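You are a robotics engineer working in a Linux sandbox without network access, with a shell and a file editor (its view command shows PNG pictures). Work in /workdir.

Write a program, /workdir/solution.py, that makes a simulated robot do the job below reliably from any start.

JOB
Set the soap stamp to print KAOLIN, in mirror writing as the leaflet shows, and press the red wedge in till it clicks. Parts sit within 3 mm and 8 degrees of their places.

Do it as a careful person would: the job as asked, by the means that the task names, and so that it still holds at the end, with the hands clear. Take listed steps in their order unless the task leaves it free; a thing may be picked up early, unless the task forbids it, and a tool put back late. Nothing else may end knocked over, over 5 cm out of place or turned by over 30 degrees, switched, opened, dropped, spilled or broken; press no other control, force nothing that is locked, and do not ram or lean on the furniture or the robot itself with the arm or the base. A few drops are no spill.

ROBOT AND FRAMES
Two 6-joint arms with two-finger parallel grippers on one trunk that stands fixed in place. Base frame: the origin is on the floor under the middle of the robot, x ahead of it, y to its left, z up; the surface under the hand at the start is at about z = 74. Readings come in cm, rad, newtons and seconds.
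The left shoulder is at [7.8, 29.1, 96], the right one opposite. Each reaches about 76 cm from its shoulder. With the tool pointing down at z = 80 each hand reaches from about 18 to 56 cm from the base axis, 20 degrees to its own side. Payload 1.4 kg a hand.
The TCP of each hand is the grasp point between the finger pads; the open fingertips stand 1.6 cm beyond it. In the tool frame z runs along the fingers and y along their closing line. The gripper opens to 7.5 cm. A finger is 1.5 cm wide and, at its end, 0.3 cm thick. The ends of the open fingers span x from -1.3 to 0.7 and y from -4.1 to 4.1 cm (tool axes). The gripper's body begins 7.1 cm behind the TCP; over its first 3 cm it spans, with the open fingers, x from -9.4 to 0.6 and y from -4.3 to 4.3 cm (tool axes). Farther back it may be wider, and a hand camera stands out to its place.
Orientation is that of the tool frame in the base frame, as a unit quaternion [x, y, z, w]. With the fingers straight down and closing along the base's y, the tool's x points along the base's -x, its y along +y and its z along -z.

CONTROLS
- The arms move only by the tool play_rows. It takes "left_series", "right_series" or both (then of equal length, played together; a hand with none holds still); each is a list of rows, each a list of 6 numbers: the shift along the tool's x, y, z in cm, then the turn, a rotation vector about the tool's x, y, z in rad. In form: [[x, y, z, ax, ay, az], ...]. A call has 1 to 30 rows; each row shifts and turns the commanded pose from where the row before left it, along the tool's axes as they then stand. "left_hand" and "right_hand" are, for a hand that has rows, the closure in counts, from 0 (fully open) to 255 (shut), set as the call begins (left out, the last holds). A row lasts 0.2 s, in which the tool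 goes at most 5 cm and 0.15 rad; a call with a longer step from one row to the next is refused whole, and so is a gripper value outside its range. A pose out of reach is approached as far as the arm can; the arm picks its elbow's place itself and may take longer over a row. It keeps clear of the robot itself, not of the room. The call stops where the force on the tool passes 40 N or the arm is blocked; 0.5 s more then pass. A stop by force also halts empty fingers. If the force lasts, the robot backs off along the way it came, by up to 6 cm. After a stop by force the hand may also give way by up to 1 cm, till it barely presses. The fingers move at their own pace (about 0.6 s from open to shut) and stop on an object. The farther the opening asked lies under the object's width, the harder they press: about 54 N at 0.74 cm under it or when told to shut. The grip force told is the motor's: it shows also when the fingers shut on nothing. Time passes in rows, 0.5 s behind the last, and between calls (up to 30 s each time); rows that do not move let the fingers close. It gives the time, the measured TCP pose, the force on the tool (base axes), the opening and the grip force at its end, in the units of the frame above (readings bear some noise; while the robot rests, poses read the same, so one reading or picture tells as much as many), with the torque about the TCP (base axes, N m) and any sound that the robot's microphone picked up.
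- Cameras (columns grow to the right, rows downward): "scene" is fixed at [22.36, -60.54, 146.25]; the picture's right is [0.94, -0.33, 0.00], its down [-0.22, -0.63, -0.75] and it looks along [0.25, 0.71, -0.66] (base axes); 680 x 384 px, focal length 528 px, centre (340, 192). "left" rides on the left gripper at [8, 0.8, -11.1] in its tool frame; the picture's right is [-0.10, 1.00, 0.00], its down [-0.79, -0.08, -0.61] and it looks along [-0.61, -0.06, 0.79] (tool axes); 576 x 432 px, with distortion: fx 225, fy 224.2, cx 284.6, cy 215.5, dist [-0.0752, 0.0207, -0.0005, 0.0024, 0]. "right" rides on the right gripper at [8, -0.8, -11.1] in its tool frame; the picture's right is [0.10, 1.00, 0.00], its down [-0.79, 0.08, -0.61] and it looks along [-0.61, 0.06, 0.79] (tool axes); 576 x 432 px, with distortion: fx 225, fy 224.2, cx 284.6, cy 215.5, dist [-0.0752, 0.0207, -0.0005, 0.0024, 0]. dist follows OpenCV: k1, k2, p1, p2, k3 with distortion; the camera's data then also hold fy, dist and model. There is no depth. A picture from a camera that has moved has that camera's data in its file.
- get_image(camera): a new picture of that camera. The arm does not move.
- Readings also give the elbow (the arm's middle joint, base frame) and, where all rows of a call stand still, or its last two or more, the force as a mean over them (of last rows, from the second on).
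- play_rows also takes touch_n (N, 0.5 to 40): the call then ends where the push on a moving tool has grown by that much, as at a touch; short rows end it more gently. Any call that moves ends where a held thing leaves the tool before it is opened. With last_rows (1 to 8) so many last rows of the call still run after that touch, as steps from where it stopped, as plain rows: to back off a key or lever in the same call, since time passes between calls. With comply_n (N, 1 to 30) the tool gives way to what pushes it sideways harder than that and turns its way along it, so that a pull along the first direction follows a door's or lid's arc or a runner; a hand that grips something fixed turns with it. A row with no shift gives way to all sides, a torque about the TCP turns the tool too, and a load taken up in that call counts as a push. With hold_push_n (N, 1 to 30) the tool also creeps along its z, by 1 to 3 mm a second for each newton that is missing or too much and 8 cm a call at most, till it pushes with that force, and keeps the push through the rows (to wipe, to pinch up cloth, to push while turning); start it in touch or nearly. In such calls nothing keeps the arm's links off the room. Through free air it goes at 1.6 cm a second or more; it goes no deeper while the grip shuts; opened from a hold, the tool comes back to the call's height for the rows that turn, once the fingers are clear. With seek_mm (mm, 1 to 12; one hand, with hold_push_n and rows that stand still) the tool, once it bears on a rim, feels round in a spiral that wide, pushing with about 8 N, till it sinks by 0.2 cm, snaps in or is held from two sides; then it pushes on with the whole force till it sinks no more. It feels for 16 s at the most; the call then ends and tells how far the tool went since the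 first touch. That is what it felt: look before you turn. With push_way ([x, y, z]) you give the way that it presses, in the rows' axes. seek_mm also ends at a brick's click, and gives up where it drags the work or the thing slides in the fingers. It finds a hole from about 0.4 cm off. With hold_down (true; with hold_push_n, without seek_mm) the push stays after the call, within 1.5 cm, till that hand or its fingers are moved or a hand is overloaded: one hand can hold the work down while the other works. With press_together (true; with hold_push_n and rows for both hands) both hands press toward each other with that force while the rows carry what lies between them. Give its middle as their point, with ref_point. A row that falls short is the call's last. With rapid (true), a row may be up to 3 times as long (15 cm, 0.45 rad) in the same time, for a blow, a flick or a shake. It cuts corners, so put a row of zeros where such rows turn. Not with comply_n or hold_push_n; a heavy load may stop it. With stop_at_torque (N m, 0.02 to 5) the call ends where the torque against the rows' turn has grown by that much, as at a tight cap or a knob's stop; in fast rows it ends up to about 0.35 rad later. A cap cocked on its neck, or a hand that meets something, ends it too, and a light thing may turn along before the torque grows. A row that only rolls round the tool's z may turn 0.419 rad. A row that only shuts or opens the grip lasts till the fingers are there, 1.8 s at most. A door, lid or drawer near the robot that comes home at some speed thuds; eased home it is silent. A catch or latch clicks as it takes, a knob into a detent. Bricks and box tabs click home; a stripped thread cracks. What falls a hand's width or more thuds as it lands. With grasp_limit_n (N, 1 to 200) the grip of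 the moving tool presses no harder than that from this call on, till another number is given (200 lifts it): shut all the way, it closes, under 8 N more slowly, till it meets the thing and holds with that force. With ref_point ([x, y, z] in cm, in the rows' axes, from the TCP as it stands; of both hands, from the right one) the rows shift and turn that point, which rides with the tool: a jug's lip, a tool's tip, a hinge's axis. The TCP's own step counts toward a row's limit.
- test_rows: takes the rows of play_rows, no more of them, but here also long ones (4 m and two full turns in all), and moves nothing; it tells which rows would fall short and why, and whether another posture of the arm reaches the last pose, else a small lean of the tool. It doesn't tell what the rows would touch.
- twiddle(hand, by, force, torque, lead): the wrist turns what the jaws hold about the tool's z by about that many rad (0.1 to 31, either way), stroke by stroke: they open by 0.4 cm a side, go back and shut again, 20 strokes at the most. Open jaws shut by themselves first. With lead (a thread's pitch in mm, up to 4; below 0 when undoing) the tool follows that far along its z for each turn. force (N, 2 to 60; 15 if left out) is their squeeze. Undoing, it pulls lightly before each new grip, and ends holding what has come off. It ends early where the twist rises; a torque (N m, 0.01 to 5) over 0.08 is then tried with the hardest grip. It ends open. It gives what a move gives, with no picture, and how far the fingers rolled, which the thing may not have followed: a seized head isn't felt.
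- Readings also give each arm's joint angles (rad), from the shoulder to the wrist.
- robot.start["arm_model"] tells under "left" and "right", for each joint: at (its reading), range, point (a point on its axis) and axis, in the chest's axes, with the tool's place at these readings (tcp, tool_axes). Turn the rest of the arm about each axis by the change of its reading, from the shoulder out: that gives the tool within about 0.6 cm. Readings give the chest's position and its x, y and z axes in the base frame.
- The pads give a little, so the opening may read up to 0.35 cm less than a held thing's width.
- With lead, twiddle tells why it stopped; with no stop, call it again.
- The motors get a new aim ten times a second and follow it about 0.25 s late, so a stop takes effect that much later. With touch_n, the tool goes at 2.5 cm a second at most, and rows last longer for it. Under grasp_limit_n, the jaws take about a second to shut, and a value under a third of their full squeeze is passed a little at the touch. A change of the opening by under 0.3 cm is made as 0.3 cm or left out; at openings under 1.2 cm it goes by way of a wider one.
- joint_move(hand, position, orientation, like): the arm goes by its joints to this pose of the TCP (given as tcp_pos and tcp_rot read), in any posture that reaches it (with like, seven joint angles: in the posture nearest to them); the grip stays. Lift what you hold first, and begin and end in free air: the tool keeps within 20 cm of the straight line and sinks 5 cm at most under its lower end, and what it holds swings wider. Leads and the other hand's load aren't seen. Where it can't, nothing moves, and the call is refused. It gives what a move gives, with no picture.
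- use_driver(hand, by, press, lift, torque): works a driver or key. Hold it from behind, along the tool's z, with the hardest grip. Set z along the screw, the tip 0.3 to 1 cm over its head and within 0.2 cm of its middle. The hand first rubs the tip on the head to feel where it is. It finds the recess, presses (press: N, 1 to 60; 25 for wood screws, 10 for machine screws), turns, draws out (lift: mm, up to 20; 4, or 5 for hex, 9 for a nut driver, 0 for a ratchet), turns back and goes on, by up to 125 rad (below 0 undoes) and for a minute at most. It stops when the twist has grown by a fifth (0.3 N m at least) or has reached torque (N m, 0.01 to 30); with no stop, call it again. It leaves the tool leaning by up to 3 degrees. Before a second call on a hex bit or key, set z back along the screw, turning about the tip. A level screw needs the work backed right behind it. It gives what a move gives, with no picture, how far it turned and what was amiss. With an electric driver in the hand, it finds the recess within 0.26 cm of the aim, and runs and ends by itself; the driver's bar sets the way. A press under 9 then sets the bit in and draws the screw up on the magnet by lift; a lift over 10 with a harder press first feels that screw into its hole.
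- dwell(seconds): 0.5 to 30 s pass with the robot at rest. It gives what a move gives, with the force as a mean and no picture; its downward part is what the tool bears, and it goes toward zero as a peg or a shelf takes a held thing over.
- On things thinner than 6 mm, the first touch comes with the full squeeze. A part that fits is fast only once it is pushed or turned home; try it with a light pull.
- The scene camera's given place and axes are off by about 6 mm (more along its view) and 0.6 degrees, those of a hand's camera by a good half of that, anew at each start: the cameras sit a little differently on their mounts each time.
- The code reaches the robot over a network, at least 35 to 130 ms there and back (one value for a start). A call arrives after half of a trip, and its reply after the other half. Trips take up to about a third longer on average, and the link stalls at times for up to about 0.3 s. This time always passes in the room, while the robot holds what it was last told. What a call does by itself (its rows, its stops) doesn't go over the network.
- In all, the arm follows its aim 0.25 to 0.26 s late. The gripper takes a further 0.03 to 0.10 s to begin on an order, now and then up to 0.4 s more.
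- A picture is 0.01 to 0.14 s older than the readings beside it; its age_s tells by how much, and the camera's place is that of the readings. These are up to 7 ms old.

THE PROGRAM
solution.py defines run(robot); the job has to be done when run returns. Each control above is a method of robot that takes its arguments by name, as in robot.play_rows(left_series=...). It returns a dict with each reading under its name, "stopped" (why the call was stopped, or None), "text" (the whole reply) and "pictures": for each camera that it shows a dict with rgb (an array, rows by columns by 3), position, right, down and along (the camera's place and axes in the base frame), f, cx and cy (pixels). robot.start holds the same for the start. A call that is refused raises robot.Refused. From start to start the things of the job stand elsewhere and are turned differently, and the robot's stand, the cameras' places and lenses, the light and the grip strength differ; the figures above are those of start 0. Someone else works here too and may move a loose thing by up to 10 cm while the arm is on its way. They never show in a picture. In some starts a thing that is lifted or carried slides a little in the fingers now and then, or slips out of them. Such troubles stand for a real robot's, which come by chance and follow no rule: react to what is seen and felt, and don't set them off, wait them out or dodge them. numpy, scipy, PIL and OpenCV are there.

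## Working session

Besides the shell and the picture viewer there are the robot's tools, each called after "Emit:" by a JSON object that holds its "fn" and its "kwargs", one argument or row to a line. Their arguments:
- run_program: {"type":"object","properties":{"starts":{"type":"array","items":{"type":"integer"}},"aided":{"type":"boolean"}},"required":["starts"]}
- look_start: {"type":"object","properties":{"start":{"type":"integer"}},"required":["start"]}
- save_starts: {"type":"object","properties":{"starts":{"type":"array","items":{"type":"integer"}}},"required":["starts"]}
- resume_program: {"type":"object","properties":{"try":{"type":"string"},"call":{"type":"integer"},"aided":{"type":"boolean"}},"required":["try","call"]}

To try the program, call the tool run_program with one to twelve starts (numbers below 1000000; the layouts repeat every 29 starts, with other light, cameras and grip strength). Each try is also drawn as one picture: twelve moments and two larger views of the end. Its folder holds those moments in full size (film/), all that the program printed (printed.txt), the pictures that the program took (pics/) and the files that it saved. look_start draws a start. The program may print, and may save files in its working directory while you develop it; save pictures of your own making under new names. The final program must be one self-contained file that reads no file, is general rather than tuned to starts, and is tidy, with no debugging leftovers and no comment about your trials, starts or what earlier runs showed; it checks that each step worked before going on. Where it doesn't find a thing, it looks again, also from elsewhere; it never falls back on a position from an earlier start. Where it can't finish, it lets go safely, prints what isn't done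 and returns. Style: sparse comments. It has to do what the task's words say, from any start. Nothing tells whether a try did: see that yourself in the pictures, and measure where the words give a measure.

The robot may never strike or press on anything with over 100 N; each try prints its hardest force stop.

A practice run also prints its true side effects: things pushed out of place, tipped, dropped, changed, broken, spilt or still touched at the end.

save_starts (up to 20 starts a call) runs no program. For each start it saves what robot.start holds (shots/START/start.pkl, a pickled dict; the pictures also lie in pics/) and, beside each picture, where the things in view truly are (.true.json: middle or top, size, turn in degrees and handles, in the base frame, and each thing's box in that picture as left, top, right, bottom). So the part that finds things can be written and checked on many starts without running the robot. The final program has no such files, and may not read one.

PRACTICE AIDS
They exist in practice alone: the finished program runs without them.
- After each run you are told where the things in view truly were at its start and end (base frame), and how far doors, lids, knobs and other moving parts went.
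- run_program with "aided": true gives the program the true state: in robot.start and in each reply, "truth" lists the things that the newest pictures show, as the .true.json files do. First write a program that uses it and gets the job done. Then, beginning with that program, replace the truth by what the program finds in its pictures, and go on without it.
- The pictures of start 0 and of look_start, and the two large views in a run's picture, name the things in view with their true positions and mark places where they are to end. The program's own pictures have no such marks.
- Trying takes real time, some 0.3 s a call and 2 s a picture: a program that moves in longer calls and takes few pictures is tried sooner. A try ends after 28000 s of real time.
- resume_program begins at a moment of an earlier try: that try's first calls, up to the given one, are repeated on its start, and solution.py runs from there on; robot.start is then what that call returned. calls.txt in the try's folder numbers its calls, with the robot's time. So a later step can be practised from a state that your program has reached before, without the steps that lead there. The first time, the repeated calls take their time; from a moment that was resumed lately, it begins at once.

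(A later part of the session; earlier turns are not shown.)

```bash
cd /workdir; cat src/p1_geom.py src/p5_motion.py
```

```text
"""Sets the soap stamp to print KAOLIN and locks it with the red wedge.

Lengths are in cm, angles in rad, and a pose is a 4x4 matrix. The holder's x runs along its
channel toward the red end; a part's x is its width, y the letter's up, z its height.
"""
import re
from dataclasses import dataclass
from functools import lru_cache, partial
from itertools import product

import cv2
import numpy as np
from scipy import ndimage
from scipy.spatial.transform import Rotation

inv = np.linalg.inv
norm = np.linalg.norm
deg = np.radians
UP = np.array([0.0, 0.0, 1.0])
HANDS = ("left", "right")
SIDE = {"left": 1, "right": -1}


# ---------------------------------------------------------------- poses

def turn(vector):
    return cv2.Rodrigues(np.asarray(vector, float))[0]


def turn_of(R):
    return Rotation.from_matrix(R[:3, :3]).as_rotvec()


def pose(position=(0, 0, 0), R=None):
    T = np.eye(4)
    T[:3, 3] = position
    if R is not None:
        T[:3, :3] = R
    return T


def step(x):
    return pose(x[:3], turn(x[3:6]))


def step_between(A, B):
    D = inv(A) @ B
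    return np.r_[D[:3, 3], turn_of(D)]


def spin(angle):
    return pose(R=turn([0, 0, angle]))


def raised(T, height):
    return pose(height * UP) @ T


def apply(T, points):
    return np.asarray(points, float) @ T[:3, :3].T + T[:3, 3]


def heading(T):
    return np.arctan2(T[1, 0], T[0, 0])


def wrap(angle, period=2 * np.pi):
    return (angle + period / 2) % period - period / 2


def jacobian(function, x, h=1e-4):
    y = function(x)
    return np.stack([(function(x + h * e) - y) / h for e in np.eye(len(x))], -1)


def facing(yaw, tilt):
    """Tool axes: fingers down, the camera behind, tipped forward by tilt and turned by yaw."""
    return turn([0, 0, yaw]) @ turn([0, np.pi - tilt, 0])


# ---------------------------------------------------------------- arms

UPPER_ARM, FOREARM, CRANK = 26.4, np.hypot(24.5, 6.0), np.arctan2(6.0, 24.5)
SHOULDER_OUT, WRIST_LINK = 2.0, 7.405
TCP_IN_WRIST = np.array([4.4, 0.0, 16.62])
LEAST_BEND = 0.2
JOINT_LOW = np.array([-2.5, -1.53, 0.36, -1.53, -1.53, -2.05])
JOINT_HIGH = np.array([2.5, 2.05, 3.05, 1.53, 1.53, 2.05])


def forward(base, q):
    """Joints: base, shoulder, elbow, wrist pitch, wrist yaw, wrist roll."""
    fore = q[1] + q[2] - CRANK
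    wrist = np.array([SHOULDER_OUT + UPPER_ARM * np.sin(q[1]) + FOREARM * np.sin(fore), 0,
                      UPPER_ARM * np.cos(q[1]) + FOREARM * np.cos(fore)])
    R = turn([0, q[1] + q[2] + q[3], 0])
    wrist += WRIST_LINK * R[:, 2]
    R = R @ turn([q[4], 0, 0]) @ turn([0, 0, q[5]])
    return pose(base, turn([0, 0, q[0]])) @ pose(wrist + R @ TCP_IN_WRIST, R)


def forearm(base, q):
    """Points along the forearm, from its middle to the wrist."""
    fore, lengths = q[1] + q[2] - CRANK, np.array([0.5, 0.75, 1]) * FOREARM
    out = SHOULDER_OUT + UPPER_ARM * np.sin(q[1]) + lengths * np.sin(fore)
    return base + np.c_[out * np.cos(q[0]), out * np.sin(q[0]), UPPER_ARM * np.cos(q[1]) + lengths * np.cos(fore)]


def inverse(base, T, least_bend=0.0):
    """Joints for one pose or a stack of them; an arm too short stays short at the same height."""
    R = T[..., :3, :3]
    w = T[..., :3, 3] - R @ TCP_IN_WRIST - base
    swing = np.arctan2(w[..., 1], w[..., 0])
    c, s = np.cos(swing)[..., None], np.sin(swing)[..., None]
    out, across = c * R[..., 0, :] + s * R[..., 1, :], c * R[..., 1, :] - s * R[..., 0, :]
    pitch = np.arctan2(out[..., 2], R[..., 2, 2]) % (2 * np.pi)
    r = np.hypot(w[..., 0], w[..., 1]) - WRIST_LINK * np.sin(pitch) - SHOULDER_OUT
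    z = w[..., 2] - WRIST_LINK * np.cos(pitch)
    squares, twice = UPPER_ARM ** 2 + FOREARM ** 2, 2 * UPPER_ARM * FOREARM
    r = np.minimum(r, np.sqrt(np.maximum(squares + twice * np.cos(least_bend) - z * z, 0)))
    bend = np.arccos(np.clip((r * r + z * z - squares) / twice, -1, 1))
    lean = np.arctan2(r, z) - np.arctan2(FOREARM * np.sin(bend), UPPER_ARM + FOREARM * np.cos(bend))
    return np.stack([swing, lean, bend + CRANK, pitch - lean - bend - CRANK,
                     -np.arcsin(np.clip(across[..., 2], -1, 1)),
                     np.arctan2(across[..., 0], across[..., 1])], -1)


def joint_room(q):
    """How far the joints are from their ends; 1 leaves just enough for corrections."""
    return (np.minimum(q - JOINT_LOW, JOINT_HIGH - q) / [0.1, 0.1, 0.24, 0.07, 0.1, 0.1]).min()


# ---------------------------------------------------------------- parts

WEDGE, HOLDER, TABLE, HAND = "wedge", "holder", "table", "hand"
LETTERS = tuple(reversed("KAOLIN"))
ORDER = (*LETTERS, WEDGE)
SYMMETRIC = ("N", "I", "O", WEDGE)
STROKES = {
    "N": [[(-1, 1), (-1, -1), (1, 1), (1, -1)]],
    "I": [[(0, 1), (0, -1)]],
    "L": [[(1, 1), (1, -1), (-1, -1)]],
    "O": [[(np.cos(a), np.sin(a)) for a in np.linspace(0, 2 * np.pi, 17)]],
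    "A": [[(-1, -1), (0, 1), (1, -1)], [(-.7, -.43), (.7, -.43)]],
    "K": [[(1, 1), (1, -1)], [(-1, 1), (1, -.25)], [(.22, .2), (-1, -1)]],
    "E": [[(-1, 1), (1, 1), (1, -1), (-1, -1)], [(1, 0), (-.6, 0)]],
    "T": [[(-1, 1), (1, 1)], [(0, 1), (0, -1)]],
}
GLYPH_HALF, STROKE_RADIUS = np.array([0.43, 0.68]), 0.122
RELIEF = 0.28
SIZE = {name: np.array([1.0 if name == "I" else 1.4, 2.0, 2.4]) for name in STROKES}
SIZE[WEDGE] = np.array([1.4, 2.0, 2.1])
WEDGE_FOOT = np.array([0.3, 0.03, 0.8])

BASE_HALF = np.array([6.3, 2.6])
FRAME_HALF, FRAME_FOOT, RIM = np.array([5.5, 1.82]), 2.6, 3.6
MOUTH_HALF, FLOOR = np.array([4.84, 1.15]), 2.7
CHANNEL_HALF = 4.7
STRIPE, PATCH = (4.95, 5.41, 1.58), (3.42, 4.58, 0.88)


def slot(name):
    """The part's pose in the holder when the row is closed up."""
    before = sum(SIZE[other][0] for other in ORDER[:ORDER.index(name)])
    return pose((before + SIZE[name][0] / 2 - CHANNEL_HALF, 0, FLOOR + SIZE[name][2] / 2))


def box_corners(half, low, high):
    return np.array([(x * half[0], y * half[1], z) for z in (low, high)
                     for x, y in ((-1, -1), (1, -1), (1, 1), (-1, 1))])


def shoulder(name):
    """Height of the top of the part's flat sides over its middle."""
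    return SIZE[name][2] / 2 - (0 if name == WEDGE else RELIEF)


@lru_cache(None)
def solid(name):
    """Corners about the part's middle, and its faces, anticlockwise from outside, top first."""
    half = SIZE[name] / 2
    if name == WEDGE:
        corners = np.r_[box_corners(half[:2] - WEDGE_FOOT[:2], -half[2], 0)[:4],
                        box_corners(half, WEDGE_FOOT[2] - half[2], half[2])]
    else:
        corners = box_corners(half, -half[2], shoulder(name))
    top = len(corners) - 4
    sides = [(k + i, k + (i + 1) % 4, k + 4 + (i + 1) % 4, k + 4 + i)
             for k in range(0, top, 4) for i in range(4)]
    return corners, np.array([range(top, top + 4), (3, 2, 1, 0)] + sides)


def outline(name):
    if name == HOLDER:
        return np.r_[box_corners(BASE_HALF, 0, FRAME_FOOT), box_corners(FRAME_HALF, FRAME_FOOT, RIM)]
    return box_corners(SIZE[name] / 2, -SIZE[name][2] / 2, SIZE[name][2] / 2)


def lowest(name, M):
    return apply(M, solid(name)[0])[:, 2].min()


def glyph_distance(name, x, y):
    best = np.inf
    for line in STROKES[name]:
        points = np.array(line) * GLYPH_HALF
            d = b - a
            t = np.clip(((x - a[0]) * d[0] + (y - a[1]) * d[1]) / (d @ d), 0, 1)
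            best = np.minimum(best, np.hypot(x - a[0] - t * d[0], y - a[1] - t * d[1]))
    return best - STROKE_RADIUS


# ---------------------------------------------------------------- hand

TIP, FINGER_FRONT, PAD, FULL_OPENING = 1.6, 0.57, 0.05, 7.5
# Cuts through a finger: height over its tip, x of its back edge, thickness.
FINGER_CUTS = ((0, -0.68, 0.27), (1.5, -2.2, 0.5), (3.0, -3.9, 0.9), (6.5, -9.0, 3.0))


def finger_pieces(opening, side):
    cuts = [[(x, side * (opening / 2 + PAD + y), TIP - h) for y in (0, thick) for x in (FINGER_FRONT, back)]
            for h, back, thick in FINGER_CUTS]
    return [np.array(a + b) for a, b in zip(cuts, cuts[1:])]


# ---------------------------------------------------------------- motion

class Setback(Exception):
    """A step didn't work; the job goes on from a fresh look."""


class Lost(Setback):
    """A search of the whole table found nothing."""


# A joint starts to follow only once its command leads by this much.
FRICTION = np.array([10, 24, 20, 17, 17, 15]) * 1e-3
STIFFNESS = np.array([80, 80, 80, 10, 10, 10])
REACH = np.array([50, 50, 35, 25, 25, 20])
GRIP_FORCE, HOME_FORCE, MOST_FORCE = 22, 16, 33


class Arm:
    def __init__(self, robot, limb):
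        self.robot, self.limb, self.hand = robot, limb, limb.hand
        self.reply = robot.start
        self.command = self.goal = None
        self.bias, self.lean = np.zeros(6), np.zeros(6)
        self.learnt_at = np.zeros(6)
        self.clicked = False

    def call(self, control, **arguments):
        self.reply = getattr(self.robot, control)(**arguments)
        self.limb.read(self.reply)
        for sound in re.findall("snap|click|pop", str(self.reply.get("heard", ""))):
            self.clicked = sound != "pop"

    def rows(self, rows, **options):
        """Whether all rows were played as given."""
        for k in range(0, len(rows), 30):
            self.call("play_rows", **{f"{self.hand}_series": np.round(rows[k:k + 30], 6).tolist()}, **options)
            if self.reply["stopped"] or "as far as the arm can" in self.reply["text"]:
                return False
        return True

    def play(self, commands, **options):
        rows, at = [], self.command
        for T in commands:
            whole = step_between(at, T)
            for left in range(int(max(norm(whole[:3]) / 4, norm(whole[3:]) / 0.13)) + 1, 0, -1):
                rows.append(step_between(at, T) / left)
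                at = at @ step(rows[-1])
        self.command = None
        if not self.rows(rows, **options):
            raise Setback(f"the {self.hand} arm stopped: {self.reply['stopped'] or 'out of reach'}")
        self.command = at

    def regain(self, height):
        """Rises out of any contact and makes the command known again."""
        goal = self.limb.read_pose[2, 3] + height
        for _ in range(8):
            if self.limb.read_pose[2, 3] >= goal:
                break
            self.rows([np.r_[self.limb.read_pose[2, :3] * 0.7, 0, 0, 0]] * 3)
        q = np.clip(self.limb.joints, JOINT_LOW + 0.02, JOINT_HIGH - 0.02)
        T = forward(self.limb.base, q)
        self.call("joint_move", hand=self.hand, position=T[:3, 3].tolist(), like=self.reply[f"{self.hand}_joint angles"],
                  orientation=Rotation.from_matrix(T[:3, :3]).as_quat().tolist())
        self.command, self.goal, self.lean = T, self.limb.joints, np.zeros(6)

    def drive(self, waypoints, pace, pause=0, **options):
        """Takes the joint readings through the waypoints, at pace cm a row."""
        commands = []
        if joint_room(np.array(waypoints)) < 0:
            raise Setback(f"the {self.hand} arm can't reach that far")
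        for q in waypoints:
            move = q - self.goal
            lean = np.where(abs(move) > 0.003, np.sign(move), self.lean)
            path = np.linspace(self.goal, q, int(abs(move * REACH).max() / pace) + 2)
            commands += list(path[int(np.all(lean == self.lean)):] + lean * FRICTION)
            commands += commands[-1:] * pause
            self.goal, self.lean = q, lean
        commands += commands[-1:] * 2
        self.limb.sense = self.lean[0]
        self.play([forward(self.limb.base, np.clip(q + self.bias, JOINT_LOW, JOINT_HIGH)) for q in commands], **options)

    def line(self, A, B, pace=0.5):
        """Moves the tool straight from where it was sent to, near the true pose A, to the true pose B."""
        whole = step_between(A, B)
        shares = np.linspace(0, 1, int(norm(whole[:3]) / 1.7) + 2)[1:]
        self.drive(self.limb.joints_for(np.array([A @ step(whole * s) for s in shares]), self.lean[0]), pace)

    def rise(self, height):
        T = self.limb.tool(self.goal, self.lean[0])
        self.line(T, raised(T, height), 0.8)

    def approach(self, T, height=1.5, sense=1):
        """Comes down to the true pose T with every joint running the same way each time."""
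        above, goal = self.limb.joints_for(np.array([raised(T, height), T]), sense)
        way = np.where(abs(goal - above) > 0.003, np.sign(goal - above), 1)
        way[0] = sense
        self.drive([above, np.clip(above - 1.4 * way * FRICTION, JOINT_LOW, JOINT_HIGH), above, goal], 0.6)
        gain = 0.8 if norm(goal - self.learnt_at) > 0.3 else 0.5
        self.bias = np.clip(self.bias + gain * (goal - self.limb.joints), -0.04, 0.04)
        self.learnt_at = goal

    def open_to(self, width):
        self.play([self.command], **{f"{self.hand}_hand": round(255 * (1 - width / FULL_OPENING))})

    def squeeze(self, force=GRIP_FORCE):
        self.play([self.command] * 2, grasp_limit_n=force, **{f"{self.hand}_hand": 255})

    def press(self, opening):
        """Pushes straight down, ever harder, till a click is heard; lets go while it still pushes."""
        base = self.limb.base
        rest = inverse(base, self.command)
        per_newton = -jacobian(lambda q: forward(base, q)[2, 3] / 100, self.limb.joints) / STIFFNESS

        def push(*forces):
            self.play([forward(base, np.clip(rest + force * per_newton, JOINT_LOW, JOINT_HIGH)) for force in forces])

        for force in range(6, 40, 3):
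            push(force - 1.5, force, force)
            if norm(self.reply[f"{self.hand}_wrist_force"]) > (HOME_FORCE if self.clicked else MOST_FORCE):
                break
        push(*np.linspace(force, 8, 4))
        self.open_to(opening)
        push(4, 0, 0)
```

```bash
cd /workdir; cat src/p3_world.py
```

```text
# ---------------------------------------------------------------- what is known

TABLE_Z = 74.0


class Belief:
    """A joint Gaussian over named vectors."""

    def __init__(self):
        self.mean, self.covariance, self.index = np.zeros(0), np.zeros((0, 0)), {}

    def __getitem__(self, key):
        return self.mean[self.index[key]]

    def reset(self, key, spread, mean=0.0):
        if key not in self.index:
            self.index[key] = len(self.mean) + np.arange(len(spread))
            self.mean, self.covariance = (np.pad(a, (0, len(spread))) for a in (self.mean, self.covariance))
        self.loosen(key, spread, keep=0)
        self.mean[self.index[key]] = mean

    def loosen(self, key, spread, keep=1.0):
        i = self.index[key]
        self.mean[i] *= keep
        self.covariance[i] *= keep
        self.covariance[:, i] *= keep
        self.covariance[i, i] += np.square(spread)

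    def update(self, keys, residual, noise, gate=26):
        """Pulls residual() toward zero, unless it is too far off to be believed."""
        i = np.concatenate([self.index[key] for key in keys])
        mean = self.mean[i]

        def residual_at(x):
            self.mean[i] = x
            return residual()

        H, r = jacobian(residual_at, mean), residual_at(mean)
        S = H @ self.covariance[np.ix_(i, i)] @ H.T + noise
        if r @ np.linalg.solve(S, r) > gate:
            return False
        gain = self.covariance[:, i] @ H.T @ inv(S)
        self.mean -= gain @ r
        self.covariance -= gain @ S @ gain.T
        return True


@lru_cache(64)
def levers(q):
    """How far the hand's weight hangs out from each joint."""
    return -jacobian(lambda x: apply(forward(np.zeros(3), x), (-4, 0, -12)), np.array(q))[2]


# What lies between an arm's readings and its true pose: spread and mean.
ARM_ERRORS = {
    "zero": ([0.002, 0.003, 0.004, 0.022, 0.026, 0.04], [0, 0, 0.005, 0, 0, 0]),
    "sag": ([0, 1e-4, 5e-5, 7e-4, 22e-4, 0], [0, 2e-4, 0, 7e-4, 20e-4, 0]),
    "play": ([0.0015], [0.004]),
    "drift": ([0.001, 0.001, 0.001, 0.004, 0.004, 0.004], 0),
    "stand": ([0.3, 0.3, 0.3, 0.008, 0.008, 0.008], 0),
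    "mount": ([0.35, 0.35, 0.35, 0.003, 0.003, 0.003], 0),
    "range": ([0.013, 0.01], [0.013, -0.012]),
}


class Limb:
    """One arm's readings, and the true poses that follow from them."""

    def __init__(self, hand, start, belief):
        self.hand, self.belief = hand, belief
        self.keys = [(hand, kind) for kind in ARM_ERRORS]
        for key, (spread, mean) in zip(self.keys, ARM_ERRORS.values()):
            belief.reset(key, spread, mean)
        model = start["arm_model"][hand]
        self.base = np.r_[model["point"][0][:2], model["point"][1][2]] + start["chest position"]
        self.sense = 0
        self.finger_fits = 0
        self.read(start)
        self.mount = inv(self.read_pose) @ View(start["pictures"][hand]).read_pose
        self.last_look = self.joints

    def read(self, reply):
        self.read_pose = pose(reply[f"{self.hand}_tcp_pos"],
                              Rotation.from_quat(reply[f"{self.hand}_tcp_rot"]).as_matrix())
        self.joints = inverse(self.base, self.read_pose)
        self.opening = reply[f"{self.hand}_gripper_width"]

    def error(self, kind):
        return self.belief[self.hand, kind]

    def slack(self, q, sense):
        """True joints less read joints; sense is the way the base joint last turned."""
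        slack = self.error("zero") + self.error("drift") + self.error("sag") * levers(tuple(q))
        slack[0] -= self.error("play")[0] * sense
        return slack

    def stand(self):
        return pose(self.base) @ step(self.error("stand")) @ pose(-self.base)

    def tool(self, q=None, sense=None):
        q, sense = (self.joints, self.sense) if q is None else (q, sense)
        return self.stand() @ forward(self.base, q + self.slack(q, sense))

    def camera(self, q=None, sense=None):
        return self.tool(q, sense) @ self.lens()

    def lens(self):
        return self.mount @ step(self.error("mount"))

    def joints_for(self, T, sense=0):
        """The readings at which the tool truly has this pose, or these poses close to each other."""
        q = inverse(self.base, inv(self.stand()) @ T, LEAST_BEND)
        return q - self.slack(q.reshape(-1, 6)[-1], sense)

    def begin_look(self, view):
        self.joints = inverse(self.base, view.read_pose @ inv(self.mount))
        keep = 0.85 * np.exp(-norm(self.joints - self.last_look) / 0.5)
        self.belief.loosen((self.hand, "drift"), np.multiply(ARM_ERRORS["drift"][0], np.sqrt(1 - keep ** 2)), keep)
        self.belief.loosen((self.hand, "zero"), np.multiply(ARM_ERRORS["zero"][0], 0.03))
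        self.last_look = self.joints

    def see_fingers(self, view):
        fit = fit_fingers(view, inv(self.lens()), self.opening)
        if fit.cost < 0.2:
            self.finger_fits += self.belief.update(
                [(self.hand, "mount")], lambda: step_between(fit.pose, inv(self.lens()))[:3], 0.07 ** 2 * np.eye(3))

    def hide_hand(self, view):
        for side in (-1, 1):
            for piece in finger_pieces(self.opening, side):
                view.cover(view.hidden, apply(inv(self.lens()), piece), 3)
        row, column = int(view.centre[1] + 0.2 * view.focal[1]), int(view.centre[0])
        view.hidden[row:, column - 200:column + 200] = 1


def resting(name, M):
    """M set flat on the table, on the face that it is nearest to lying on."""
    axis = 2 if name == HOLDER else abs(M[2, :3]).argmax()
    up = M[:3, axis] * np.sign(M[2, axis])
    R = Rotation.align_vectors([UP], [up])[0].as_matrix() @ M[:3, :3]
    return pose((*M[:2, 3], TABLE_Z + (0 if name == HOLDER else SIZE[name][axis] / 2)), R)


def upright(M):
    return M[2, 2] > 0.5


def flipped_like(name, M, like):
    return M @ spin(np.pi) if name in SYMMETRIC and np.trace(M[:3, :2].T @ like[:3, :2]) < 0 else M


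def prior_of(spread):
    return np.diag(np.array(spread) ** -2.0)


def turned_prior(prior, M):
    """A prior given in the table's axes, in those of a part at M."""
    R = np.kron(np.eye(2), M[:3, :3])
    return R.T @ prior @ R


@dataclass
class Part:
    parent: str
    anchor: np.ndarray
    seen_from: float = np.inf


ON_TABLE = np.array([3, 3, 0.01, 0.003, 0.003, 0.3])
FALLEN_SPREAD = np.array([0.4, 0.4, 0.01, 0.003, 0.003, 0.1])
IN_HAND = np.array([0.15, 0.02, 0.15, 0.015, 0.03, 0.01])
IN_HOLDER = np.array([0.15, 0.04, 0.02, 0.01, 0.01, 0.02])
SLID = np.array([0.3, 0.02, 0.4, 0.03, 0.2, 0.02])
NUDGED = np.array([0.15, 0.15, 0, 0, 0, 0.02])
# What a fit is off by: a share of its range, then its pose.
FIT_NOISE = {TABLE: (0.016, [0.025, 0.025, 0.02, 0.02, 0.02, 0.014]),
             HAND: (0.04, [0.03, 0.03, 0.03, 0.04, 0.04, 0.03]),
             HOLDER: (0.016, [0.03, 0.02, 0.03, 0.02, 0.015, 0.008])}
BLOCK_PRIOR = prior_of([1, 1, 1, 0.07, 0.07, 0.5])
FALLEN_PRIOR = prior_of([1, 1, 0.1, 0.02, 0.02, 0.5])
HOLDER_PRIOR = prior_of([1, 1, 1, 0.07, 0.07, 0.2])
HELD_PRIOR = prior_of([0.4, 0.4, 0.4, 0.1, 0.1, 0.1])
POSTURES = [turn(deg(axis)) for axis in ((0, 0, 0), (180, 0, 0), (90, 0, 0), (-90, 0, 0), (0, 90, 0), (0, -90, 0))]
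WORK_AREA = (np.array([48.0, 8.0]), np.array([29.0, 42.0]))


class World:
    """Where the parts and the hands truly are, from all pictures so far."""

    def __init__(self, start):
        self.belief = Belief()
        self.limbs = {hand: Limb(hand, start, self.belief) for hand in HANDS}
        self.parts, self.last_place = {}, {}
        self.spots, self.view, self.holder_due = [], None, False
        self.clutter = Clutter()

    def put(self, name, parent, anchor, spread):
        self.parts[name] = Part(parent, anchor, self.parts[name].seen_from if name in self.parts else np.inf)
        self.belief.reset(name, spread)

    def forget(self, name):
        self.last_place[name] = self.place(name)[:2, 3]
        del self.parts[name]

    def attach(self, limb, name):
        """The fingers centre the block between them and, unless they hold its edges, square it up."""
        M = inv(limb.tool()) @ self.place(name)
        axis, R = abs(M[1, :3]).argmax(), np.eye(3)
        if limb.opening < SIZE[name][axis] + 0.05:
            R = Rotation.align_vectors([(0, np.sign(M[1, axis]), 0)], [M[:3, axis]])[0].as_matrix()
        self.put(name, limb.hand, pose(M[:3, 3] * (1, 0, 1), R @ M[:3, :3]), IN_HAND)

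    def detach(self, name, parent):
        M = self.place(name)
        if parent == TABLE:
            self.put(name, TABLE, resting(name, M), ON_TABLE)
        else:
            self.put(name, HOLDER, flipped_like(name, slot(name), inv(self.place(HOLDER)) @ M), IN_HOLDER)

    def on(self, parent):
        if parent == HOLDER and HOLDER not in self.parts:
            return []
        return [name for name, part in self.parts.items() if part.parent == parent and name != HOLDER]

    def excess(self, name):
        """How far a part in the holder stands toward the red end from its place."""
        return max(self.local(name)[0, 3] - slot(name)[0, 3], 0)

    def row_excess(self, name):
        return sum(self.excess(other) for other in ORDER[:ORDER.index(name)][-1:])

    def local(self, name):
        x, anchor = self.belief[name], self.parts[name].anchor
        return pose(anchor[:3, 3] + x[:3], turn(x[3:]) @ anchor[:3, :3])

    def place(self, name):
        parent = self.parts[name].parent
        if parent == TABLE:
            return self.local(name)
        return (self.place(HOLDER) if parent == HOLDER else self.limbs[parent].tool()) @ self.local(name)

    def strays(self):
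        """Small things on the open table that have no name yet."""
        spots = [xy for xy in self.spots if np.all(abs(xy - WORK_AREA[0]) < WORK_AREA[1] - (3, 0))
                 and self.clutter.distance(np.array([(*xy, TABLE_Z + 2)]))[0] > 1
                 and self.clutter.bare_share(xy, 2.5, 4) > 0.6]
        if HOLDER in self.parts:
            holder = inv(self.place(HOLDER))
            spots = [xy for xy in spots if np.any(abs(apply(holder, (*xy, TABLE_Z))[:2]) > BASE_HALF + 0.5)]
        return spots

    def expected(self, limb, name):
        return inv(limb.camera()) @ self.place(name)

    def weigh(self, limb, name, fit):
        standing = self.parts[name].parent == TABLE and upright(self.parts[name].anchor)
        kind = int(name == HOLDER)
        ranging, spread = FIT_NOISE[HOLDER if kind else TABLE if standing else HAND]
        ray = np.r_[inv(fit.pose)[:3, 3] - kind * RIM * UP, 0, 0, 0]
        noise = inv(fit.information) * (1 + 3 * kind) + np.outer(ray, ray) * ranging ** 2 + np.diag(spread) ** 2

        def residual():
            M = flipped_like(name, self.expected(limb, name), fit.pose)
            return step_between(fit.pose, M) - fit.offset - limb.error("range")[kind] * ray * norm(ray) / 28

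        return self.belief.update(limb.keys + [name], residual, noise)

    def weigh_moved(self, limb, name, fit, spread):
        """As weigh, but where the fit is too far off, the part may have moved by this much."""
        if self.weigh(limb, name, fit):
            return True
        self.belief.loosen(name, spread)
        return self.weigh(limb, name, fit)

    def note(self, limb, name, fit):
        """Takes in a part seen on the table; a far sighting doesn't overrule a nearer one."""
        distance, known = norm(fit.pose[:3, 3]), self.parts.get(name)
        if known and (known.parent != TABLE or not upright(known.anchor)):
            return False
        M = resting(name, limb.camera() @ fit.pose)
        if known:
            M = flipped_like(name, M, self.place(name))
        if not (known and self.weigh(limb, name, fit)):
            if known and np.all(abs(step_between(M, self.place(name))) < 8 * NUDGED + 0.1):
                return distance < 30 and self.weigh_moved(limb, name, fit, 3 * NUDGED)
            rivals = [other for other in self.on(TABLE) if norm(self.place(other)[:2, 3] - M[:2, 3]) < 1.3]
            rivals = set(rivals + [name] * bool(known))
            if distance > 30 and any(self.parts[other].seen_from < distance for other in rivals):
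                return False
            for other in rivals - {name}:
                self.forget(other)
            self.put(name, TABLE, M, ON_TABLE)
            if not self.weigh(limb, name, fit):
                self.forget(name)
                return False
        self.parts[name].seen_from = min(self.parts[name].seen_from, distance)
        return True

    def covered(self, view, camera, names, grow=2):
        mask = view.hidden.copy()
        for name in names:
            corners = apply(inv(camera) @ self.place(name), outline(name))
            if corners[:, 2].min() > 2:
                view.cover(mask, corners, grow)
        return mask

    def see_held(self, view, limb, name):
        self.belief.loosen(name, SLID / 10)
        M, mask = self.expected(limb, name), np.zeros_like(view.hidden)
        for other in self.on(HOLDER):
            corners = apply(self.expected(limb, other), outline(other))
            if norm(corners[4:].mean(0)) < norm(M[:3, 3]):
                view.cover(mask, corners, 3)
        patch = Patch(view, name, M, 16, mask, HAND)
        for sunk in (0, 0.4, 0.8):
            fit = patch.fit(name, inv(limb.camera()) @ raised(self.place(name), -sunk), HELD_PRIOR, 10)
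            if fit.cost < 0.22:
                return self.weigh_moved(limb, name, fit, SLID)
        return False

    def track(self, limb, name, setting):
        """Whether a known block on the table shows in the last picture, however flat the view of it."""
        if name not in self.parts:
            return False
        patch = Patch(self.view, name, self.expected(limb, name), 12, self.view.hidden, setting)
        fits = [patch.fit(name, inv(limb.camera()) @ raised(self.place(name), height), HELD_PRIOR, 10)
                for height in (0, -0.35, 0.35)]
        fit = min(fits, key=lambda fit: fit.cost)
        return fit.cost < 0.25 and self.weigh_moved(limb, name, fit, NUDGED)

    def see_seated(self, limb, name):
        """Whether the last picture shows the letter in its place in the row, the right way up."""
        view, M, top = self.view, self.expected(limb, HOLDER) @ slot(name), SIZE[name][2] / 2 * UP
        if not view.free(view.project(apply(M, outline(name)[4:]))).all() or inv(M)[2, 3] < 0.45 * norm(M[:3, 3]):
            return False
        found, score = letter_in_row(view, name, M)
        if score < 0.65 or (name not in SYMMETRIC and score < letter_in_row(view, name, found @ spin(np.pi))[1]):
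            return False
        direction = apply(found, top) / norm(apply(found, top))
        for _ in range(2):
            if self.belief.update(limb.keys + [name, HOLDER], lambda: np.cross(
                    apply(self.expected(limb, name), top), direction), 0.07 ** 2 * np.eye(3)):
                return True
            self.belief.loosen(name, (0.4, 0, 0, 0, 0, 0))
        return False

    def sighting(self, limb):
        return self.view, limb, limb.joints, limb.sense

    def see_fallen(self, name, xy, sightings):
        """Tells from several pictures on which face the part lies at xy, if it is there."""
        others = [other for other in self.on(TABLE) + [HOLDER] * (HOLDER in self.parts) if other != name]
        looks = []
        for view, limb, q, sense in sightings:
            camera = limb.camera(q, sense)
            mask, M = self.covered(view, camera, others), inv(camera) @ pose((*xy, TABLE_Z + 1))
            if view.free(view.project(apply(M, outline(name))), mask).sum() > 5:
                looks.append((camera, Silhouette(view, name, M, mask), Patch(view, name, M, 16, mask)))
        if not looks:
            return False

        def matched(M):
            poses, overlaps = [], []
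            for camera, silhouette, _ in looks:
                seen, overlap = silhouette.match(inv(camera) @ M)
                ray = camera[:3, :3] @ seen[:3, 3]
                poses.append(pose(camera[:3, 3] + ray * (M[2, 3] - camera[2, 3]) / ray[2], M[:3, :3]))
                overlaps.append(overlap)
            return np.mean(overlaps) - 0.3 * np.var(poses, 0).sum(), poses

        def drawn(overlap, poses):
            fits = [patch.fit(name, inv(camera) @ M, turned_prior(FALLEN_PRIOR, M))
                    for M, (camera, _, patch) in zip(poses, looks)]
            score = np.mean([np.log(fit.total + 1) + 2 * min(fit.cost, 0.5) for fit in fits]) - 5 * overlap
            return score, resting(name, looks[-1][0] @ fits[-1].pose)

        guesses = [matched(resting(name, pose((*xy, 0)) @ spin(yaw) @ pose(R=R)))
                   for R in POSTURES for yaw in deg(np.arange(0, 360, 10))]
        likely = []
        for overlap, poses in sorted(guesses, key=lambda guess: -guess[0]):
            turns = [turn_of(inv(poses[0]) @ flipped_like(name, other[0], poses[0])) for _, other in likely]
            if overlap > 0.7 and len(likely) < 12 and all(norm(t) > 0.5 for t in turns):
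                likely.append((overlap, poses))
        if not likely:
            return False
        M = min((drawn(*guess) for guess in likely), key=lambda entry: entry[0])[1]
        self.put(name, TABLE, M, FALLEN_SPREAD)
        self.spots = [spot for spot in self.spots if norm(spot - M[:2, 3]) > 2]
        return True

    def see_holder(self, view, limb, search):
        mask = self.covered(view, limb.camera(), self.on(HOLDER) + self.on(TABLE))
        self.holder_due = False
        if HOLDER in self.parts and norm(self.expected(limb, HOLDER)[:3, 3]) < 50:
            M = self.expected(limb, HOLDER)
            if view.free(view.project(apply(M, outline(HOLDER)))).sum() > 1:
                fit = fit_holder(view, M, HOLDER_PRIOR, mask)
                self.holder_due = fit.total > 30
                if fit.cost < 0.3 and self.weigh(limb, HOLDER, fit):
                    return True
                if fit.cost < 0.15 and self.holder_due and norm(M[:3, 3]) < 30:
                    return self.weigh_moved(limb, HOLDER, fit, 3 * NUDGED)
        if not search:
            return False
        guess, score = holder_guess(view, inv(limb.camera()) @ pose((*WORK_AREA[0], TABLE_Z)), WORK_AREA[1])
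        if score < (0.35 if any(part.parent == HOLDER for part in self.parts.values()) else 0.6):
            return False
        fit = fit_holder(view, guess, HOLDER_PRIOR, view.hidden)
        return fit.cost < 0.3 and stripe_shown(view, fit.pose) and self.note(limb, HOLDER, fit)

    def see_blocks(self, view, limb, middle, half):
        mask = self.covered(view, limb.camera(), [HOLDER] * (HOLDER in self.parts) + self.on(HOLDER))
        camera = limb.camera()

        def plain(xy):
            """Whether a block there would show well."""
            M = pose((*xy, TABLE_Z + 1.2))
            pixels = view.project(apply(inv(camera) @ M, outline(WEDGE)))
            away = camera[:3, 3] - M[:3, 3]
            return (norm(away) < 46 and away[2] > np.sin(deg(36)) * norm(away) and view.free(pixels, mask).all()
                    and np.all(abs(xy - middle) < half))

        level = inv(camera) @ pose((*middle, TABLE_Z + 1.2))
        spots = [(camera @ M)[:2, 3] for M in block_spots(view, level, half, mask)]
        due = [self.place(name)[:2, 3] for name in self.on(TABLE)]
        due = [xy for xy in due if plain(xy) and all(norm(xy - spot) > 1.5 for spot in spots)]
        self.spots = [xy for xy in self.spots if not plain(xy) and all(norm(xy - spot) > 2 for spot in spots)]
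        seen = set()
        for xy in filter(plain, spots + due):
            hints = [(name, self.expected(limb, name)) for name in self.on(TABLE) if norm(self.place(name)[:2, 3] - xy) < 1.5]
            if any(not upright(self.place(name)) for name, _ in hints):
                continue
            found = identify(view, inv(camera) @ pose((*xy, TABLE_Z + 1.2)), BLOCK_PRIOR, mask, hints)
            if found and found[0] not in seen and self.note(limb, *found):
                seen.add(found[0])
        known = [self.place(name)[:2, 3] for name in self.on(TABLE)]
        spots = [xy for xy in spots if HOLDER in self.parts and coloured(view, inv(camera) @ pose((*xy, TABLE_Z + 1.2)))]
        self.spots = [xy for xy in self.spots + spots if all(norm(xy - other) > 2 for other in known)]
        return seen

    def observe(self, hand, picture, area=None, holder_wanted=False):
        """Takes in a picture and tells which parts it showed; area is where to look for loose blocks."""
        limb, view = self.limbs[hand], View(picture)
        limb.begin_look(view)
        if limb.opening > FULL_OPENING - 0.3 and limb.finger_fits < 4:
            limb.see_fingers(view)
        limb.hide_hand(view)
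        seen = {name for name in self.on(hand) if self.see_held(view, limb, name)}
        view.hidden = self.covered(view, limb.camera(), self.on(hand), 3)
        if self.see_holder(view, limb, holder_wanted or HOLDER not in self.parts):
            seen.add(HOLDER)
        if area is not None:
            seen |= self.see_blocks(view, limb, *area)
            parts = self.covered(view, limb.camera(), seen - set(self.on(hand)), 4) > view.hidden
            self.clutter.add(view, limb, parts, [self.place(name)[:2, 3] for name in seen])
        self.view = view
        return seen


class Clutter:
    """How high other things may stand: a place is free where the table was seen through it."""

    ORIGIN, SHAPE = np.array([10.0, -60.0, TABLE_Z]), (80, 135, 36)
    UNSEEN, LOW, EDGE, LEAN = 18.0, 3.0, 23.0, 2.2

    def __init__(self):
        self.cells = np.moveaxis(np.indices(self.SHAPE[:2]), 0, -1) + self.ORIGIN[:2]
        self.heights = self.UNSEEN + np.maximum(self.cells[..., 0] - 68, 0)
        self.near_parts = np.zeros(self.SHAPE[:2], bool)
        self.waiting, self.distances = [], None

    def add(self, view, limb, parts, places):
        for xy in places:
            self.near_parts |= norm(self.cells - xy, axis=-1) < 14
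        brassy, ruddy = cv2.blur(view.brassy, (5, 5)), cv2.blur(view.ruddy, (5, 5))
        table = (brassy > -0.09) & (brassy < 0.15) & (ruddy > -0.05) & (ruddy < 0.12) & (view.image[..., 1] > 0.3)
        table = cv2.morphologyEx((table & (view.hidden == 0)).astype(np.uint8), cv2.MORPH_OPEN, np.ones((5, 5)))
        _, labels, stats, _ = cv2.connectedComponentsWithStats(table)
        table = (table > 0) & (stats[labels, cv2.CC_STAT_AREA] > 12000)
        blocked = cv2.dilate((~(table | parts)).astype(np.uint8), np.ones((3, 3)))
        self.waiting.append((view, blocked, limb, limb.joints, limb.sense))

    def carve(self):
        """Done as late as can be, when the cameras' poses are known best."""
        levels = np.arange(26)
        voxels = np.moveaxis(np.indices((*self.SHAPE[:2], len(levels))), 0, -1) + self.ORIGIN
        for view, blocked, limb, q, sense in self.waiting:
            camera = limb.camera(q, sense)
            points = apply(inv(camera), voxels)
            distance = norm(points, axis=-1)
            free = (view.free(view.project(points), blocked) & (points[..., 2] > 0.45 * distance)
                    & (camera[2, 3] - voxels[..., 2] > 0.45 * distance))
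            free = free[..., :-1] & free[..., 1:]
            self.heights = np.minimum(self.heights, np.where(free.any(-1), free.argmax(-1), np.inf))
        self.waiting = []
        # Polished things mirror the table, so away from the parts anything at all counts as tall.
        heights = np.where(self.near_parts | (self.heights < 2), self.heights, np.maximum(self.heights, self.UNSEEN))
        heights = np.minimum(heights, self.leaflets(heights > self.LOW))
        heights[(heights <= self.LOW) | (self.cells[..., 0] < self.EDGE)] = 0
        self.distances = ndimage.distance_transform_edt(np.arange(self.SHAPE[2]) >= heights[..., None])

    def leaflets(self, tall):
        """Long straight things at the back are leaflets, and those lean away."""
        lines = [cv2.line(np.zeros((13, 27), np.uint8), (0, k), (26, 12 - k), 1) for k in range(13)]
        back = (tall & (self.cells[..., 0] > 55)).astype(np.uint8)
        straight = np.max([cv2.morphologyEx(back, cv2.MORPH_OPEN, line) for line in lines], 0)
        straight = cv2.dilate(straight, np.ones((3, 5))) & back
        return np.where(straight, 1 + self.LEAN * np.cumsum(straight, 0), np.inf)

    def distance(self, points):
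        if self.waiting:
            self.carve()
        return ndimage.map_coordinates(self.distances, np.moveaxis(points - self.ORIGIN, -1, 0),
                                       order=1, mode="nearest") - 0.5

    def bare_share(self, xy, inner, outer):
        if self.waiting:
            self.carve()
        away = norm(self.cells - xy, axis=-1)
        return np.mean(self.heights[(away >= inner) & (away < outer)] <= 1)
```

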